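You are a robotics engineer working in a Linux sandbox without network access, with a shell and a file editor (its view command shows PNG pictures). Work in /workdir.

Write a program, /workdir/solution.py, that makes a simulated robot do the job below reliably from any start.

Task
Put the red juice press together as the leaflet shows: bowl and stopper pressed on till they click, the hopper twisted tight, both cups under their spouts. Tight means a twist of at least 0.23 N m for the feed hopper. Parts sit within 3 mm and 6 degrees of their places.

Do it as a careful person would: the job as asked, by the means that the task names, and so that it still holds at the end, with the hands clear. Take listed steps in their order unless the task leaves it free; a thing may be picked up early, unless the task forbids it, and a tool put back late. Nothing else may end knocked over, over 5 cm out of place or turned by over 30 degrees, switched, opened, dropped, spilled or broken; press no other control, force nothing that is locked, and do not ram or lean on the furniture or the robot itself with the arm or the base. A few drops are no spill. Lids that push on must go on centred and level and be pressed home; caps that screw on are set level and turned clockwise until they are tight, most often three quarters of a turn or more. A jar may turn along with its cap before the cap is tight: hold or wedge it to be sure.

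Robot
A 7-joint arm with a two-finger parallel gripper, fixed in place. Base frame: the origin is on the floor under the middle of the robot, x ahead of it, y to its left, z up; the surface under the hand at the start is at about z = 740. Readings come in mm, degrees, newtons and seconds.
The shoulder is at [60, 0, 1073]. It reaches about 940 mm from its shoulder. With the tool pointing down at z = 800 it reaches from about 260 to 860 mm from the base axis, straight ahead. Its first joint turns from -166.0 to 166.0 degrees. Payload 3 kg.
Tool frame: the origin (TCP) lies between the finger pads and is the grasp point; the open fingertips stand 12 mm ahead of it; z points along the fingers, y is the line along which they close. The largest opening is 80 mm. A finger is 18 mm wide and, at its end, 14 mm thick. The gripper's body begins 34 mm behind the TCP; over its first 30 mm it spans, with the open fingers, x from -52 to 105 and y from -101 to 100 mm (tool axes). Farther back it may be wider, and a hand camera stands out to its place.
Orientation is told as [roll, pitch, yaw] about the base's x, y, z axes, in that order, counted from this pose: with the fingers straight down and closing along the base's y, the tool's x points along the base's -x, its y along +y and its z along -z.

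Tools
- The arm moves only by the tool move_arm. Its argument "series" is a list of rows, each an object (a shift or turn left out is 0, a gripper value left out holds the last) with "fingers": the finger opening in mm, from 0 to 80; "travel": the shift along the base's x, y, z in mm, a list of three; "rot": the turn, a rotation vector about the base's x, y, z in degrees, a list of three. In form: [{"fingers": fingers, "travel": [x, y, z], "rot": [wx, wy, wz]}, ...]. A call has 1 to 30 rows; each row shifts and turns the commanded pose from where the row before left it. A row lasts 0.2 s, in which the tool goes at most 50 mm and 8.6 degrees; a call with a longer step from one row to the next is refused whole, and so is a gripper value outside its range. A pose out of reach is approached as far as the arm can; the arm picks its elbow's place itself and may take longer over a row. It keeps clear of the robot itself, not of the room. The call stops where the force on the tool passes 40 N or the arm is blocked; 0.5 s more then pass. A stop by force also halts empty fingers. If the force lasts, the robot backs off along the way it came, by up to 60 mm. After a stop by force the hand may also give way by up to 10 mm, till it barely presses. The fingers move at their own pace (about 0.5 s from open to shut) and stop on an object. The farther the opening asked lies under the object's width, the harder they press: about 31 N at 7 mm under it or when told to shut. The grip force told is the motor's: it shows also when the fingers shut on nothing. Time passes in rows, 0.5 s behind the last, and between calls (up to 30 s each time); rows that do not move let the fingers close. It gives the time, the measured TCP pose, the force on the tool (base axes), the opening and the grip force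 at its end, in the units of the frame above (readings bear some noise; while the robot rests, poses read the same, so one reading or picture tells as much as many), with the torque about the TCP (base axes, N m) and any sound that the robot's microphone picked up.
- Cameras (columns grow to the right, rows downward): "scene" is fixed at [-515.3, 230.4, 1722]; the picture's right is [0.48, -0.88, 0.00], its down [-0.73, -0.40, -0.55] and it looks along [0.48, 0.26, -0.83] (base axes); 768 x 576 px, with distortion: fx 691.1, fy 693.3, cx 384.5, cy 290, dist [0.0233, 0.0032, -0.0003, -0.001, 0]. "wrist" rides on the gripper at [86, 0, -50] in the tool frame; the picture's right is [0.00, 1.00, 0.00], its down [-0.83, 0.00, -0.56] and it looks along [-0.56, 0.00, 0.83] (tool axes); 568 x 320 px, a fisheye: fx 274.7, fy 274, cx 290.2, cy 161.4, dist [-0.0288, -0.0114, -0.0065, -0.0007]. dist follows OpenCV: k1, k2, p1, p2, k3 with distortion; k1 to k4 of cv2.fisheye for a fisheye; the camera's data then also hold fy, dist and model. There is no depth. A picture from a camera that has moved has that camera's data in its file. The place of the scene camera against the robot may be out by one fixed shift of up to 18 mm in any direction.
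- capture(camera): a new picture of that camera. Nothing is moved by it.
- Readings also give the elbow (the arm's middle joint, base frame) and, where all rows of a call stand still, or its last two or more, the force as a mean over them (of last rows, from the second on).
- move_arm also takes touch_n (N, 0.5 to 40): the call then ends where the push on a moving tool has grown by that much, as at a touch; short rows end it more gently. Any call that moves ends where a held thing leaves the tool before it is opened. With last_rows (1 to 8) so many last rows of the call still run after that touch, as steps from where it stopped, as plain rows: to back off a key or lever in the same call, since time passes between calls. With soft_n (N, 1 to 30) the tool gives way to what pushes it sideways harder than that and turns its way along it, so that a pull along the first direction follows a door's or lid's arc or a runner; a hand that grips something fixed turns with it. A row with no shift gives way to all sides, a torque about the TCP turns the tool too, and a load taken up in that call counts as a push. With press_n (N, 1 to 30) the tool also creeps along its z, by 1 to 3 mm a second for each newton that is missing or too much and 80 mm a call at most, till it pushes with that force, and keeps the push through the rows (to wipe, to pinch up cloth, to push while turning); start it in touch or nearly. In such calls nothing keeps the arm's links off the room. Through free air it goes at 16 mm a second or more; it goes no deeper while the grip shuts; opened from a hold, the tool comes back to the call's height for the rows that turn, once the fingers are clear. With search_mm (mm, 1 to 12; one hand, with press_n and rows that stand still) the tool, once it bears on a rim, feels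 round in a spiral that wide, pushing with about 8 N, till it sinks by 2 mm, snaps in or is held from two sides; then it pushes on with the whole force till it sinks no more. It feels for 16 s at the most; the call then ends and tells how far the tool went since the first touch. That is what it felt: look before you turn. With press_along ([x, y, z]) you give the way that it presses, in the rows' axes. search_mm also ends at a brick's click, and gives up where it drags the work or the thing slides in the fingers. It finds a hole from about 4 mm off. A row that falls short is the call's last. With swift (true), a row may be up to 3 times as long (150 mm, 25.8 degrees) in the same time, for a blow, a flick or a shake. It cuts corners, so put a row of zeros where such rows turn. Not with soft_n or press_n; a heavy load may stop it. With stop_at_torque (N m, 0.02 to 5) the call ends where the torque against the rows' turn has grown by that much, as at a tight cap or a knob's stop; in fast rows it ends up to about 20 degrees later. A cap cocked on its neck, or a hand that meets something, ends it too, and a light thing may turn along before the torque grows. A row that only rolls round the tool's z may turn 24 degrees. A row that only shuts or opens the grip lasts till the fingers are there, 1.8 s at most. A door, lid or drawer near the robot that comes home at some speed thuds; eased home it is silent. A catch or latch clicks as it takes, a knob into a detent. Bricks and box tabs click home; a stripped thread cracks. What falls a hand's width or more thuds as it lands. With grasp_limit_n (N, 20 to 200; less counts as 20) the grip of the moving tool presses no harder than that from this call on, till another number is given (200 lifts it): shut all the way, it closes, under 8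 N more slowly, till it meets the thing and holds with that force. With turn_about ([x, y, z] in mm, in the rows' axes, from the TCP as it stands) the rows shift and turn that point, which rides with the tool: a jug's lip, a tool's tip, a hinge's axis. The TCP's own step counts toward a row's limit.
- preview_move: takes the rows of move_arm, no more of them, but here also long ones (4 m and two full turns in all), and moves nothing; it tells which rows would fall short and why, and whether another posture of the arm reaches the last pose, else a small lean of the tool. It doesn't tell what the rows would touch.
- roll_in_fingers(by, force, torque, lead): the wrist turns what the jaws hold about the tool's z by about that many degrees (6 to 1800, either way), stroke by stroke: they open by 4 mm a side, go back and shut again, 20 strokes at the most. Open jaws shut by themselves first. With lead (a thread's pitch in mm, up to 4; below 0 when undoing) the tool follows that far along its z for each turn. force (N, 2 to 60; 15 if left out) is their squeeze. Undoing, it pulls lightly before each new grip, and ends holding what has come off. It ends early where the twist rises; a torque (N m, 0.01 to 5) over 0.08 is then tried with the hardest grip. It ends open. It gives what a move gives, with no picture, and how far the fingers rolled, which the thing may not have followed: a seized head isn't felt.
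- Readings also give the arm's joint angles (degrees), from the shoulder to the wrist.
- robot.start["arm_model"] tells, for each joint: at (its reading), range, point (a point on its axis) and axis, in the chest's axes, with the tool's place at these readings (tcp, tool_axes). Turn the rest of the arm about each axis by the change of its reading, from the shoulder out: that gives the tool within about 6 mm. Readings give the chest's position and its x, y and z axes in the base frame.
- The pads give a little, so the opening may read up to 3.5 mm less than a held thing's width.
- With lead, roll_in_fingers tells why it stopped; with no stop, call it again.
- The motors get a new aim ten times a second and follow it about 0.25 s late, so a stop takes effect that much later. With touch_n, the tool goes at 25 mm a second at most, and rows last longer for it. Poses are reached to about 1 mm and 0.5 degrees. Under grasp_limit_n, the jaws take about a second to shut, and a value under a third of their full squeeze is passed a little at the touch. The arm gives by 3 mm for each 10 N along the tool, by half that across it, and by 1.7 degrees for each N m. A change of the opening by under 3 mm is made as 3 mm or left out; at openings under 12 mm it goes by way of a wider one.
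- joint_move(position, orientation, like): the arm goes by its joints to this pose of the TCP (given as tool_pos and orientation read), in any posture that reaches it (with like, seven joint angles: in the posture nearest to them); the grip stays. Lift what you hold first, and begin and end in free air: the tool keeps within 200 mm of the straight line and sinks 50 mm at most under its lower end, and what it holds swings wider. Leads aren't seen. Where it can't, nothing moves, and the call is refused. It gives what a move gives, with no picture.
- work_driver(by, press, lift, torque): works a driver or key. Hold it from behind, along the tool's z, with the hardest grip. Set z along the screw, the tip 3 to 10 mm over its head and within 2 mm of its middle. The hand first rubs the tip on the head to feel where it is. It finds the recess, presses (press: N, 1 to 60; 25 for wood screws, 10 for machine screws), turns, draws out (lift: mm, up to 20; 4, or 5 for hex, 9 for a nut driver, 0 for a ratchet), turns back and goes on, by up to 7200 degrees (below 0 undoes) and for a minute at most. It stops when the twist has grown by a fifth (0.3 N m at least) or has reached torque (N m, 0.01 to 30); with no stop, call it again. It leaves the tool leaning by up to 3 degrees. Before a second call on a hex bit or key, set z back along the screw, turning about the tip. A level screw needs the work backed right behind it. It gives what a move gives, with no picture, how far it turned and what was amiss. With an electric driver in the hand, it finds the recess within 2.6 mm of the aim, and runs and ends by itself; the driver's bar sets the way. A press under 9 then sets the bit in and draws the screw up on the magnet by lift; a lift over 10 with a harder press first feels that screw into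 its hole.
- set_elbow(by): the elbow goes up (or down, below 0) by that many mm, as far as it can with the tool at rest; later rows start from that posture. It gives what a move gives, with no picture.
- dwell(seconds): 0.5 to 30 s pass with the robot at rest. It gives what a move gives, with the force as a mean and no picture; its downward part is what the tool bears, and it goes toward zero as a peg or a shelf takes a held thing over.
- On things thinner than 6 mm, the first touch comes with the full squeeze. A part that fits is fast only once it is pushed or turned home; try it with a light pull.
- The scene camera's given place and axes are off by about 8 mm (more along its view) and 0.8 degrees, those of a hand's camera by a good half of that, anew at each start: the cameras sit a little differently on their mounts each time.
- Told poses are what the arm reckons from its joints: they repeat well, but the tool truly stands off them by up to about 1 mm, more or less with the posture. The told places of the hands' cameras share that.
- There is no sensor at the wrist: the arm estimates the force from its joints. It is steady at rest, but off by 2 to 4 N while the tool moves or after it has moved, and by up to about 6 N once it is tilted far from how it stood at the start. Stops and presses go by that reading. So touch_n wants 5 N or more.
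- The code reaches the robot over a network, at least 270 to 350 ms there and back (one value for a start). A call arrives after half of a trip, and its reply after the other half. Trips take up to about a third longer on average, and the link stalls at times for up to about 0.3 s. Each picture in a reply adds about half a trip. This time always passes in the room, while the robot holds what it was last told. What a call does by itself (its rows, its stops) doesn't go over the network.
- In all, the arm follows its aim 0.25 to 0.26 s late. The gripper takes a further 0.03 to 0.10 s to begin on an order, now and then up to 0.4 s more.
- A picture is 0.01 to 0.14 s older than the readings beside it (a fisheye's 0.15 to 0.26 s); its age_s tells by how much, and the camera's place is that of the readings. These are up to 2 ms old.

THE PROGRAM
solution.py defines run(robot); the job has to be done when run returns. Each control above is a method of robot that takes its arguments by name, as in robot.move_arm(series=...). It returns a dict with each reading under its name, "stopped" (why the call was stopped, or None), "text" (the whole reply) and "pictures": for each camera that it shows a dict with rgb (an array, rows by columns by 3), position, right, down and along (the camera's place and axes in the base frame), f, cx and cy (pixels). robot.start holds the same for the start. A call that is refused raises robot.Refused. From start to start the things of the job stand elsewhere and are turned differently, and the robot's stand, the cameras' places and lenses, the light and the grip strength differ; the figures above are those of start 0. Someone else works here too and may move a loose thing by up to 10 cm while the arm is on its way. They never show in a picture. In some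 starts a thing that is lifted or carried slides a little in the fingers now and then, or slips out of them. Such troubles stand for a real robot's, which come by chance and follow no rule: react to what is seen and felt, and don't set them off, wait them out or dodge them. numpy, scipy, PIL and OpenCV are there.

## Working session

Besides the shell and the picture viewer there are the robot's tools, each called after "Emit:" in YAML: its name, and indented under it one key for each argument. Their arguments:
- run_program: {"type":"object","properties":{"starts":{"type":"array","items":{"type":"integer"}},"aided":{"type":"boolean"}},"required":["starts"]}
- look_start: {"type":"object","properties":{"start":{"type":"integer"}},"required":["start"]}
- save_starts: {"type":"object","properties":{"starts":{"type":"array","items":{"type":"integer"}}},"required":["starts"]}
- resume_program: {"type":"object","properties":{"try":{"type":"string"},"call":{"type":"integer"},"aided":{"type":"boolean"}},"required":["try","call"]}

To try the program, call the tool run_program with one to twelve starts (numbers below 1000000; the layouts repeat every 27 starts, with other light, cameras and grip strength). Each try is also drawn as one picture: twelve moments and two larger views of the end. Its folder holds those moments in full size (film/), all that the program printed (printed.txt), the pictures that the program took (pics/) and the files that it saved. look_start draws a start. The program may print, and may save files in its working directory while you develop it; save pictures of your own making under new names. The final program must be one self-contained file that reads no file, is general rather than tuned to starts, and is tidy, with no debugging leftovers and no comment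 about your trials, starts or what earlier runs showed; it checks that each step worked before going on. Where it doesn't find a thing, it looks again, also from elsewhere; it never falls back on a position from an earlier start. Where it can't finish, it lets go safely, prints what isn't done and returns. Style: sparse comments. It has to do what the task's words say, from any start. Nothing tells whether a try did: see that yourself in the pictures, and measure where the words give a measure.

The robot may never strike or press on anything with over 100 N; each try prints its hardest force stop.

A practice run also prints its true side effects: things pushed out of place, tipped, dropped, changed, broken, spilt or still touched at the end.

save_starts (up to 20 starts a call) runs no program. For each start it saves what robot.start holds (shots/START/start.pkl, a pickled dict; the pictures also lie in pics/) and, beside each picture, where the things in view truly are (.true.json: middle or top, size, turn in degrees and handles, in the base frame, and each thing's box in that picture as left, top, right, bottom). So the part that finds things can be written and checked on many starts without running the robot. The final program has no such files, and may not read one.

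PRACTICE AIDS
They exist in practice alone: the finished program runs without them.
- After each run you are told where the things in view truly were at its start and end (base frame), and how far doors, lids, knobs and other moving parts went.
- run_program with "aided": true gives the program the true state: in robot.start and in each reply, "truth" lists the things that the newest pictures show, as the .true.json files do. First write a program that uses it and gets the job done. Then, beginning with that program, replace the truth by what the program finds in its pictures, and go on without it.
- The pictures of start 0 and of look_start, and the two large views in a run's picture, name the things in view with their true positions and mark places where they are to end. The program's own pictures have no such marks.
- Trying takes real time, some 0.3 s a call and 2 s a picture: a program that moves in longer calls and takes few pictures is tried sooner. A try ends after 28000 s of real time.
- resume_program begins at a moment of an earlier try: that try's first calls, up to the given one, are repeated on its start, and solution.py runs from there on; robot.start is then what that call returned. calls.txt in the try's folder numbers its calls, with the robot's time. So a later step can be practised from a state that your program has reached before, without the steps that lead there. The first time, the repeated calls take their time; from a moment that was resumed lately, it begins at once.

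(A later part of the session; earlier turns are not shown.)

```bash
cd /workdir; wc -l src/*.py; cat src/8_job.py
```

```text
  108 src/1_geometry.py
  134 src/2_shapes.py
   38 src/3_models.py
  217 src/4_vision.py
  223 src/5_arm.py
   71 src/6_parts.py
  294 src/7_bench.py
  617 src/8_job.py
 1702 total


# ---------------------------------------------------------------- the job

class Job:
    def __init__(self, robot):
        self.robot, self.arm, self.mount, self.cast = robot, Arm(robot), np.zeros(6), np.zeros(3)
        self.bench = Bench(self.arm.kinematics)
        self.held, self.grip, self.in_hand, self.as_seen = None, None, None, None
        self.twists, self.squint = 0, 0.0

    # ------------------------------------------------------------ moving

    def body(self):
        """The hand and what it holds, as points in tool axes."""
        hand = hand_skin(round(self.arm.reply['opening']))
        return np.vstack([hand, np.float32(carry(self.in_hand, self.held.shape.skin))]) if self.held else hand

    def routes(self, goal):
        """Ways over everything, the lowest first: straight up, then round the shoulder to above the goal."""
        start, body, rises = self.arm.aim, self.body(), (0, 25, 55, 90, 130, 180, 240, 310)

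        def is_clear(poses):
            points = carry(np.float32(poses), body)
            return (points[..., 2].min() > 850 and self.bench.clearance(points, self.held, 25).min() > 20
                    and self.bench.arm_room(self.arm.kinematics.solve(np.array(poses))[0], self.held).min() > 25)

        ups, downs = ([shifted(T, UP * rise) for rise in rises if is_clear([shifted(T, UP * rise)])] for T in (start, goal))
        for up, down in sorted(product(ups, downs), key=lambda ends: ends[0][2, 3] + ends[1][2, 3]):
            if is_clear(self.arm.arc(up, down, 4)):
                yield [up, *self.arm.arc(up, down)]

    def way_to(self, goal, beyond=()):
        if not self.arm.is_at(self.arm.aim, 2):
            self.arm.sync(self.arm.tool)
        return next((way for way in islice(self.routes(goal), 3) if self.arm.can_follow([*way, goal, *beyond])), None)

    def follow(self, way, goal):
        arm, speed = self.arm, 25 if self.held else 40
        if apart(way[0][:3, 3], arm.aim[:3, 3]) > 1 and arm.move(way[0], speed=speed) or arm.move(*way[1:], speed=speed):
            raise Trouble('the arm was stopped on its way')
        arm.raise_elbow()
        arm.sync(arm.tool)
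        if way[-1][2, 3] - goal[2, 3] > 1 or not arm.is_at(goal, 3):
            if arm.move(goal, speed=10, touch_n=8):
                raise Trouble('something is in the way')
            arm.sync(arm.tool)
        if not arm.is_at(goal, 4):
            raise Trouble('the arm fell short')

    def travel(self, goal, beyond=()):
        """Goes to a pose in free air, in a posture from which the poses beyond are in reach."""
        way = self.way_to(goal, beyond)
        if way is None:
            self.change_posture(goal)
            way = self.way_to(goal, beyond)
        if way is None:
            raise Trouble('the arm finds no way there')
        self.follow(way, goal)

    def best_tool(self, tools, opening, subject):
        costs = self.bench.judge(np.array(tools), hand_skin(opening), subject, rise=40)
        if not np.isfinite(costs).any():
            raise Trouble('the hand has no room')
        return tools[costs.argmin()]

    def change_posture(self, goal):
        arm = self.arm

        def high(T):
            place = arm.kinematics.shoulder + polar(np.clip(arm.distance(T[:3, 3]), 430, 600), arm.bearing(T[:3, 3]))
            return pose([*place[:2], 1130], T[:3, :3])

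        arm.move(shifted(arm.aim, UP * np.clip(1090 - arm.aim[2, 3], 0, 300)))
        arm.move(high(arm.aim))
        if not arm.change_posture(high(goal), arm.kinematics.solve(high(goal)[None])[0][0]):
            arm.change_posture(high(goal))

    # ------------------------------------------------------------ looking

    def picture(self):
        view = View(self.arm.capture('wrist'), self.mount, self.arm.tool, self.arm.reply['opening'])
        view.colour -= self.cast
        return view

    def look_at(self, point, count, distance, subject=None):
        tools = self.bench.viewpoints(point, count, distance, self.body(), subject, 0.6 if self.held else 0.0)
        views = []
        for tool in tools if self.arm.reply['joint angles'][6] > -45 else tools[::-1]:
            way = self.way_to(tool)
            if way is None:
                continue
            self.follow(way, tool)
            views.append(self.picture())
            if self.held:
                views[-1].mask(carry(views[-1].tool @ self.in_hand, self.held.shape.skin))
        if len(views) < min(2, len(tools)):
            for tool in tools[:2]:
                self.travel(tool)
                views.append(self.picture())
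        return views

    def search_motor(self, views, near, reach):
        poses = [pose([*near[:2], TABLE], rz(yaw)) for yaw in range(0, 360, 10)]
        _, T = best_match(MOTOR, poses, grid(reach, 8), views, 4)
        return fit(MOTOR, T, views, [10, 10, 2, 0, 0, 6], (16, 8))

    def find_motor(self):
        arm, bench = self.arm, self.bench
        for swerve in (0, 35, -70, 35):
            if swerve:
                self.travel(turned(arm.aim, swerve, arm.kinematics.shoulder))
            for spot in red_spots(arm.capture('scene'), 795)[:2]:
                bearing = arm.bearing(spot)
                bench.fence([spot + polar(260, bearing + side) for side in (-100, 100)])
                views = self.look_at(spot, 3, 330)
                T, quality = self.search_motor(views, spot, 130)
                debug('motor', T, quality, match(MOTOR, T, views))
                if quality > 0.3:
                    bench.motor.pose = T
                    return views
        raise Trouble('the motor was not found')

    def find_leaflet(self, views):
        place = self.bench.motor.pose[:3, 3]
        bearing = self.arm.bearing(place)
        poses = [pose(tile + place + polar(250, bearing), rz(bearing + yaw)) for tile in grid(400, 180) for yaw in range(-150, -29, 6)]
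        score, T = best_match(LEAFLET, poses, grid(90, 12), views, 5)
        debug('leaflet', T, score)
        if score > 0.06:
            self.bench.leaflet.pose = fit(LEAFLET, T, views, [15, 15, 1, 0, 0, 5], (16, 8))[0]

    def sweep(self):
        """Pictures of the table to either side of the motor."""
        place = self.bench.motor.pose[:3, 3]
        bearing = self.arm.bearing(place)
        return [view for side in (-98, 98) for view in self.look_at(place + polar(300, bearing + side, 40), 3, 360)]

    def calibrate(self):
        """Finds the motor, the leaflet and how the camera sits on its mount; gives pictures of the whole table."""
        bench = self.bench
        for _ in range(3):
            self.mount[:] = 0
            views = self.find_motor()
            place = bench.motor.pose[:3, 3]
            bearing = self.arm.bearing(place)
            bench.fence([place + polar(radius, bearing + side) for radius, side in ((300, -100), (170, -30), (170, 30), (300, 100))])
            views += self.sweep()
            self.find_leaflet(views)
            views += self.look_at(place + UP * 55, 5, 240)
            bench.motor.pose, quality = fit(MOTOR, bench.motor.pose, views, [8, 8, 1.2, 0, 0, 4, 4, 4, 5, 0.6, 0.6, 0.6], (12, 8, 5, 3, 3))
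            debug('calibrated', bench.motor.pose, quality, self.mount)
            # The first and the last picture disagree if the motor was moved in between.
            if min(fit(MOTOR, bench.motor.pose, [view], [0] * 6, (3,))[1] for view in (views[0], views[-1])) > 0.33:
                break
        return views

    def survey(self):
        bench, views = self.bench, self.calibrate()
        place, self.cast = bench.motor.pose[:3, 3], colour_cast(bench.motor.pose, views)
        for view in views:
            view.colour -= self.cast
            view.mask_fingers()
        for any_way_up, least in ((False, 0.12), (True, 0.08)):
            for part in sorted(bench.parts, key=lambda part: part.shape in (PULP_CUP, PUSHER, CAGE)):
                if part.pose is None:
                    score, T = bench.detect(part, views, place, 720, any_way_up)
                    if score > least:
                        part.pose, part.home = T, carry(T, part.shape.middle)
                    debug('survey', part, T, score)
        homes = [part.home for part in bench.parts if part.home is not None]
        bench.fence(homes + [place + polar(110, angle) for angle in range(0, 360, 45)])

    def locate(self, part):
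        """Finds a part exactly, on the table or on the press; gives the pictures that show it."""
        bench, ruled_out = self.bench, []
        if bench.is_on_press(part):
            views = self.examine(part)
            if part.pose is not None:
                return views
        for _ in range(4):
            if part.pose is None:
                self.search(part, ruled_out)
            expected = part.middle
            views = self.look_at(expected, 3, 150 if part.shape is STOPPER else 210, part)
            score, T = bench.detect(part, views, expected, 135)
            debug('locate', part, T, score)
            part.pose = T if score > part.least_score else None
            if part.pose is None:
                ruled_out.append(expected)
                part.misses += 1
                part.lost_at = None if len(ruled_out) > 1 else expected
            elif apart(part.middle, expected) < 30:
                self.check_neighbours(part, views)
                return views
        raise Trouble('it was not found')

    def examine(self, part):
        """Looks for the part on the press, and whether it is properly in its seat."""
        bench = self.bench
        views = self.check_motor(3, part)
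        score, T = bench.detect_on_press(part, views)
        part.seated = score > 0.03 and bench.is_seated(part, T) and (part.is_fast or not part.clicks)
        part.pose = bench.seat(part) if part.seated else T if score > 0.03 else None
        part.lost_at = bench.seat(part)[:3, 3]
        debug('verify', part, T, score, part.seated)
        return views

    def search(self, part, ruled_out):
        bench = self.bench
        for centre, reach in [(part.lost_at, 260)] * (part.lost_at is not None) + [(bench.motor.middle, 760)]:
            if reach < 300:
                views = self.look_at(np.r_[centre[:2], 770], 4, 330)
            else:
                views = self.sweep() + self.look_at(centre, 4, 330)
            score, part.pose = bench.detect(part, views, centre, reach, ruled_out=ruled_out)
            debug('search', part, part.pose, score)
            if score > 0.7 * part.least_score:
                return
        part.pose, part.misses = None, part.misses + 1
        raise Trouble('it was not found')

    def check_neighbours(self, part, views):
        for other in self.bench.parts:
            if other is part or other.seated or other.pose is None or apart(other.middle, part.middle) > 300:
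                continue
            score = match(other.shape, other.pose, views)
            if score < 0.15:
                better, T = self.bench.detect(other, views, other.middle, 125, False)
                if better > max(0.12, 1.5 * score):
                    other.pose = T
                    debug('neighbour', other, T, better, score)

    def check_motor(self, count=3, subject=None):
        """Looks at the press and follows it if it has moved."""
        bench = self.bench
        for _ in range(3):
            point = bench.motor.pose[:3, 3] + UP * 80
            views = self.look_at((point + subject.middle) / 2 if subject else point, count, 240, subject)
            T, quality = fit(MOTOR, bench.motor.pose, views, [2, 2, 0.3, 0, 0, 1], (6, 3, 3))
            debug('check motor', T, quality)
            if quality > 0.35:
                bench.shift_motor(T)
                return views
            T, quality = self.search_motor(views, bench.motor.pose[:3, 3], 130)
            if quality > 0.3:
                bench.shift_motor(T)
        raise Trouble('the motor is not where it was')

    def inspect(self):
        """Measures how the part has slid or swung in the fingers since it was last seen there."""
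        view, part = self.picture(), self.held
        tool = view.tool
        self.arm.sync(tool)
        placing = part.shape, tool @ self.as_seen, [view]
        hinge = carry(tool, UP * self.grip.ahead), rz(heading(tool[:3, 1]) - 90)
        T, quality = fit(*placing, [0.3, 0.15, 0.2, 0.1, 3 if part.shape is AUGER else 0.2, 0.3], (3, 3), *hinge)
        slid, better = fit(*placing, [0.3, 0.3, 4, 0.5, 0.5 if part.shape is STOPPER else 4, 1], (24, 10, 4, 3), *hinge)
        seen = inverse(tool) @ (slid if better > max(0.25, 1.2 * quality + 0.02) else T)
        self.in_hand, self.as_seen = seen @ inverse(self.as_seen) @ self.in_hand, seen
        debug('inspect', part, tool @ self.in_hand, quality, better, (slid - placing[1])[:3, 3])
        view.mask(carry(tool @ seen, part.shape.skin))
        return view

    # ------------------------------------------------------------ handling

    def pick(self, part, grip, grasp, views):
        arm = self.arm
        arm.fingers(grip.loose)
        self.travel(backed(part.pose @ grasp, 45), [part.pose @ grasp])
        view = self.picture()
        debug('aim', (view.tool - arm.aim)[:3, 3], (arm.tool - arm.aim)[:3, 3])
        arm.sync(view.tool)
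        T, quality = fit(part.shape, part.pose, [view], [3, 3, 0.5, 0, 0, 0], (8, 3))
        debug('before grasp', part, T, quality, match(part.shape, T, [view]), T[:3, 3] - part.pose[:3, 3])
        if quality < 0.25 or apart(T[:3, 3], part.pose[:3, 3]) > 4:
            raise Trouble('it has moved')
        part.pose, _ = self.bench.refine(part, part.pose, views + [view], (3,))
        debug('grasp', part, part.pose)
        tool = part.pose @ grasp
        arm.move(backed(tool, 38), speed=5)
        blocked = arm.touch(tool[:3, 3], 5) and not arm.is_at(tool, 2.5)
        if not blocked:
            arm.fingers(grip.tight)
        debug('gripped', arm.reply['opening'], arm.force)
        if blocked or abs(arm.reply['opening'] - grip.width) > 3.5:
            arm.fingers(grip.loose)
            arm.move(backed(arm.aim, 45), speed=15)
            raise Trouble('the grasp did not take')
        self.held, self.grip, self.in_hand, arm.held_width = part, grip, inverse(grasp), arm.reply['opening']
        part.seated, part.misses = False, 0
        view = self.picture()
        T, quality = fit(part.shape, view.tool @ self.in_hand, [view], [1, 0.5, 1, 0, 0, 0], (6, 3), frame=tool[:3, :3])
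        self.as_seen = inverse(view.tool) @ T
        if part.shape is HOPPER:
            self.twists, self.squint = 0, np.clip(carry(self.as_seen, UP * grip.height)[1], -0.5, 0.5)
        debug('as seen', part, T, quality, (self.as_seen - self.in_hand)[:3, 3])
        if arm.move(shifted(arm.aim, UP * 25), speed=8):
< truncated lines 309-317 >
... None, None
        arm.fingers(self.grip.loose)
        arm.sync(arm.tool)
        arm.move(backed(arm.aim, 45), speed=12)

    def height_over(self, goal):
        return (self.arm.tool @ self.in_hand)[2, 3] - goal[2, 3]

    def bring(self, goal, height):
        """Holds the part that high over the goal; gives the picture taken there."""
        self.travel(shifted(goal, UP * height) @ inverse(self.in_hand), [goal @ inverse(self.in_hand)])
        return self.inspect()

    def square_up(self, goal, height):
        tool = goal @ inverse(self.in_hand)
        if not np.isfinite(self.bench.judge_places(self.held, self.grip, shifted(tool, UP * 4)[None], 0)[0]):
            raise Trouble('it has slid too far in the fingers')
        self.arm.move(shifted(tool, UP * height), speed=10)

    def lower(self, goal, force=6, least=-12):
        """Lowers the part till it touches, or to the least height; tells how high it is then over the goal."""
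        place = self.arm.aim[:3, 3] - UP * ((self.arm.aim @ self.in_hand - goal)[2, 3] - least)
        self.arm.touch(place, 1 if self.held.clicks else 3, force)
        debug('lowered', self.height_over(goal), self.arm.force, bool(self.arm.reply['stopped']))
        return self.height_over(goal)

    def set_down(self, goal):
        self.bring(goal, 30)
        self.square_up(goal, 25)
        self.lower(goal)
        self.let_go()

    def feel_in(self, goal):
        """Lowers the part to its seat; where it meets a rim, it is lifted and tried a little to the side."""
        arm, part, middle = self.arm, self.held, self.arm.aim
        # The hopper is let go just above its thread, which would otherwise jerk the bowl out of its catch.
        least = 5.8 if part.shape is HOPPER else -12
        allowed = {BOWL: 4.5, CAGE: 9, AUGER: 19, HOPPER: 7, PUSHER: 8, STOPPER: 3}.get(part.shape, 2.8)
        allowed += 1.2 * (part.seat[2, 3] > 100 and not self.bowl_is_fast)
        height = self.lower(goal, 6, least)
        if height > allowed and arm.reply['stopped']:
            height = self.lower(goal, 10, least)
        for radius, angle in product((1.3, 2.6), (0, 180, 60, 240, 120, 300)):
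            if height <= allowed or height < part.rim - 3 or (part.shape is STOPPER and arm.popped):
                break
            up = shifted(arm.aim, UP * 5)
            arm.move(up, pose([*(middle[:3, 3] + polar(radius, angle))[:2], up[2, 3]], middle[:3, :3]), speed=5)
            height = self.lower(goal, 9 if part.shape is STOPPER else 6, least)
        return height <= allowed

    def turn_onto_shaft(self, goal):
        arm = self.arm
        sense = 1 if arm.reply['joint angles'][6] > -45 else -1
        for angle in (24, 24, 24, -12, 12, -24, -24):
            height = self.height_over(goal)
            if height > 1.8:
                arm.twist(angle * sense * (1 if height > 10 else -0.4), (arm.aim @ self.in_hand)[:3, 3], 8, 0.3)
        arm.ease_off()
        debug('auger', self.height_over(goal))
        return self.height_over(goal) < 2.8

    def insert(self, part, goal):
        """Brings the part in the hand to its seat, presses it till it clicks if it has a catch, and lets go of it."""
        arm, bench = self.arm, self.bench
        offset = inverse(bench.motor.pose) @ goal
        for _ in range(2):
            view = self.bring(goal, part.entry + 25)
            T, quality = fit(MOTOR, bench.motor.pose, [view], [2, 2, 0.3, 0, 0, 1], (6, 3))
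            debug('motor', T, quality, T[:3, 3] - bench.motor.pose[:3, 3])
            if quality < 0.25 or apart(T[:3, 3], bench.motor.pose[:3, 3]) > 3:
                self.check_motor()
                goal = bench.motor.pose @ offset
                self.bring(goal, part.entry + 25)
            self.square_up(goal, part.entry + 15)
            snaps = arm.snaps
            arm.popped &= part.shape is not BOWL
            if self.feel_in(goal) and (part.shape is not AUGER or self.turn_onto_shaft(goal)):
                if part.clicks:
                    if arm.snaps == snaps and not arm.popped:
                        arm.press_home()
                    part.is_fast = arm.snaps > snaps
                debug('inserted', part, arm.tool @ self.in_hand, self.height_over(goal))
                return self.let_go()
            arm.move(shifted(arm.aim, UP * (part.entry + 15 - self.height_over(goal))), speed=8)
            if part.shape is STOPPER and arm.popped:
                break
        raise Trouble('it does not go in')

    # ------------------------------------------------------------ making things fast

    @property
    def bowl_is_fast(self):
        return self.bench.bowl.is_fast and not self.arm.popped

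    def centre_fingers(self):
        """Shifts the open fingers till the hopper's tube is midway between them."""
        for _ in range(3):
            view = self.picture()
            T, _ = fit(HOPPER, self.bench.hopper.pose, [view], [1, 1, 1, 0, 0, 0], (4, 3))
            off = carry(inverse(view.tool) @ T, UP * 50)[1] - self.squint
            debug('centre', off, _)
            if abs(off) < 0.4:
                break
            self.arm.move(shifted(self.arm.aim, view.tool[:3, 1] * np.clip(0.8 * off, -1.5, 1.5)))

    @contextmanager
    def holding_hopper(self, angle):
        """Grips the hopper's tube so that it can be turned by that angle; gives its axis."""
        arm, hopper = self.arm, self.bench.hopper
        axis = hopper.pose[:3, 3]
        yaws = arm.bearing(axis) + 40 - angle / 2 + np.array([0] if abs(angle) > 100 else [0, -40, 40])
        tool = self.best_tool([pose(axis + UP * 55, tool_axes(yaw, lean)) for yaw in yaws for lean in range(-45, 46, 9)], 80, hopper)
        arm.fingers(80)
        self.travel(backed(tool, 50), [turned(tool, share * angle, axis) for share in (0, 0.5, 1)])
        view = self.picture()
        arm.sync(view.tool)
        T, quality = fit(HOPPER, hopper.pose, [view], [1, 1, 2, 0, 0, 0], (6, 3))
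        debug('hopper', hopper, T, quality, between(tool[:3, 2], -UP))
        if quality < 0.3 or apart(T[:2, 3], axis[:2]) > 3:
            hopper.seated = False
            raise Trouble('the hopper is not on the bowl')
        tool = shifted(tool, (T[:3, 3] - axis) * [0.6, 0.6, 0])
        arm.move(backed(tool, 45))
        if arm.touch(tool[:3, 3], 5):
            arm.move(backed(tool, 50), speed=12)
            raise Trouble('the fingers do not go round the hopper')
        # A slight push from the side pops the bowl's catch, so the palm holds it down while the fingers shut.
        self.centre_fingers()
        axis = arm.aim[:3, 3]
        if arm.touch(axis - UP * 20, 2):
            arm.bear_down(18)
        f0 = arm.force
        for opening in (57, 54, 51, 48, 0):
            arm.fingers(opening)
        debug('gripped', arm.reply['opening'], arm.force - f0, arm.reply['torque'], arm.tool[:3, 3] - hopper.pose[:3, 3])
        try:
            yield axis
        finally:
            arm.ease_off()
            arm.fingers(80)
            arm.move(backed(arm.aim, 65), speed=12)

    def measure_bowl(self):
        """The angle by which the bowl's spouts stand off from the cups; the stopper's seat follows that."""
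        views, seat = self.check_motor(4), self.bench.seat(self.bench.bowl)
        _, T = best_match(BOWL, [seat @ pose(axes=rz(yaw)) for yaw in range(-180, 180, 4)], np.zeros((1, 3)), views, 2)
        T, _ = fit(BOWL, fit_turn(BOWL, T, views)[0], views, [0.5, 0.5, 1, 0, 0, 4], (3,))
        debug('bowl', self.bench.bowl, T)
        skew = wrap(heading(T[:3, 0]) - heading(seat[:3, 0]))
        self.bench.stopper.seat[:2, 3] = rz(skew)[:2, :2] @ SOCKET
        return skew

    def secure_bowl(self):
        """Closes the bowl's catch anew: a lift by the hopper's thread cocks it, and it takes as the thread lets go."""
        arm, bench = self.arm, self.bench
        if bench.pusher.seated:
            self.put_aside(bench.pusher, self.examine(bench.pusher))
        angle, back = np.clip(-self.measure_bowl(), -60, 60), 110 if self.twists else 50
        bench.bowl.is_fast = bench.hopper.is_fast = False
        with self.holding_hopper(angle + back) as axis:
            if not self.twists:
                arm.twist(-40, axis, 5, 0.5)
            arm.pull_up(4)
            arm.move(*[turned(arm.aim, share * angle, axis) for share in np.linspace(0, 1, int(abs(angle) / 4) + 2)[1:]])
            arm.touch(arm.aim[:3, 3] + arm.pushing() * 25, 1, 9)
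            arm.popped, snaps = False, arm.snaps
            arm.bear_down(27)
            arm.twist(back, axis, 29, 2, 2)
        # Where no snap came, the thread may not be as was thought, so the other way is tried next.
        self.twists = int(arm.snaps == snaps and not self.twists)
        bench.bowl.is_fast = arm.snaps > snaps and abs(self.measure_bowl()) < 4

    def creep_tight(self, axis, torque):
        """Turns the hopper slowly onto its stop, which is only believed when it is met twice."""
        arm, stopped_at = self.arm, None
        for _ in range(7):
            if not arm.popped and arm.twist(-12, axis, 10, torque, 0.4):
                if stopped_at is not None and arm.is_at(stopped_at, 3):
                    return True
                stopped_at = arm.tool
        return False

    def tighten(self):
        with self.holding_hopper(-160) as axis:
            if self.bowl_is_fast:
                self.twists += 1
                if self.twists == 1:
                    self.arm.twist(-78, axis, 10, 0.5)
                self.bench.hopper.is_fast = self.creep_tight(axis, max(0.36 - 0.02 * self.twists, 0.28))

    # ------------------------------------------------------------ the steps

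    def draw_motor_near(self):
        """Drags the motor by its shaft till all its seats are in reach."""
        arm, bench, motor = self.arm, self.bench, self.bench.motor
        place = motor.pose[:3, 3]
        shifts = (polar(-length, arm.bearing(place) + side) for length in range(40, 161, 20) for side in (0, -25, 25))
        shift = next((by for by in shifts if bench.clearance(carry(motor.pose, MOTOR.skin)[None] + by, motor)[0] > 10
                      and bench.seats_in_reach(shifted(motor.pose, by - 20 * unit(by)))), None)
        if shift is None:
            raise Trouble('there is no room to draw it nearer')
        tool = self.best_tool([pose(place + UP * 116, tool_axes(arm.bearing(place), lean)) for lean in (0, 10, 20)], 35, motor)
        arm.fingers(35)
        self.travel(backed(tool, 40), [tool, shifted(tool, shift)])
        if not arm.touch(tool[:3, 3], 5):
            arm.fingers(0)
            if arm.reply['opening'] > 8:
                arm.move(shifted(tool, shift), speed=2)
                bench.shift_motor(shifted(motor.pose, (arm.tool - tool)[:3, 3] * [1, 1, 0]))
            arm.fingers(35)
        arm.move(backed(arm.aim, 50), speed=12)
        motor.pose, _ = self.search_motor(self.look_at(motor.middle, 3, 260), motor.pose[:3, 3], 24)
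        self.check_motor(4)

    def take(self, part, plan, views):
        grip, grasp, goal = plan
        debug('plan', grip.height, grip.radius, between(grasp[:3, 2], -UP), part.pose @ grasp, goal @ grasp)
        part.failed_grasps.append(part.pose @ grasp)
        self.pick(part, grip, grasp, views)
        part.failed_grasps.pop()
        return goal

    def put_aside(self, part, views):
        plan = self.bench.plan_aside(part)
        if plan is None:
            raise Trouble('the hand cannot take it where it is')
        self.set_down(self.take(part, plan, views))

    def fit_part(self, part):
        """A part that cannot go straight to its seat is put down in a better way first."""
        if part.shape is STOPPER:
            self.measure_bowl()
        views = self.locate(part)
        if part.seated:
            return
        plan = self.bench.plan(part, self.bench.seat_goals(part), part.entry + 40, 35)
        if plan is None:
            return self.put_aside(part, views)
        self.insert(part, self.take(part, plan, views))
        self.examine(part)

    def empty_hand(self):
        arm, bench, part = self.arm, self.bench, self.held
        if arm.held_width is None:
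            place = (arm.tool @ self.in_hand)[:3, 3]
            part.pose = bench.seat(part) if apart(place[:2], bench.seat(part)[:2, 3]) < 70 else None
            part.lost_at, self.held = place, None
            arm.fingers(self.grip.loose)
            arm.note(self.robot.dwell(seconds=2))
            return
        for tilt in (0, *part.rests):
            goals = np.array([goal for goal, _ in bench.rest_goals(part, tilt)]).reshape(-1, 4, 4) @ part.spin_for(inverse(self.in_hand))
            costs = bench.judge_places(part, self.grip, goals @ inverse(self.in_hand), 60)
            if np.isfinite(costs).any():
                self.set_down(goals[costs.argmin()])
                self.check_motor()
                return
        raise Trouble('there is no place to put it down')

    def is_done(self, part):
        return part.seated and (self.bowl_is_fast if part.shape is BOWL else part.is_fast)

    def next_step(self):
        """What to do next, and to which part. A catch that opens under the inner parts is closed again by way of the hopper."""
        bench = self.bench
        if self.held:
            return self.held, self.empty_hand
        if bench.hopper.seated and not self.bowl_is_fast:
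            return bench.bowl, self.secure_bowl
        if not any(part.seated for part in bench.parts) and not bench.seats_in_reach(bench.motor.pose):
            return bench.motor, self.draw_motor_near
        for part in bench.parts:
            if not part.seated:
                return part, lambda: self.fit_part(part)
            if part is bench.hopper and not part.is_fast:
                return part, self.tighten
        return None, None

    def assemble(self):
        self.survey()
        tries = Counter()
        while True:
            part, step = self.next_step()
            if part is None or tries[part] > (20 if self.held else 16):
                return
            tries[part] += 1
            try:
                step()
            except (Trouble, self.robot.Refused) as trouble:
                print(f'{part.name}: {trouble}')

    def withdraw(self):
        """Leaves the hand empty and clear of everything."""
        arm = self.arm
        arm.held_width = None
        if self.held:
            self.lower(pose(UP * TABLE), least=0)
            self.let_go()
        if arm.aim[2, 3] < 1050:
            arm.move(shifted(arm.aim, UP * (1050 - arm.aim[2, 3])), speed=15)


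def run(robot):
    job = Job(robot)
    for stage in (job.assemble, job.withdraw):
        try:
            stage()
        except (Trouble, robot.Refused) as trouble:
            print(trouble)
    left = [part.name for part in job.bench.parts if not job.is_done(part)]
    print('Not done: ' + ', '.join(left) if left else 'The juice press is assembled.')
```

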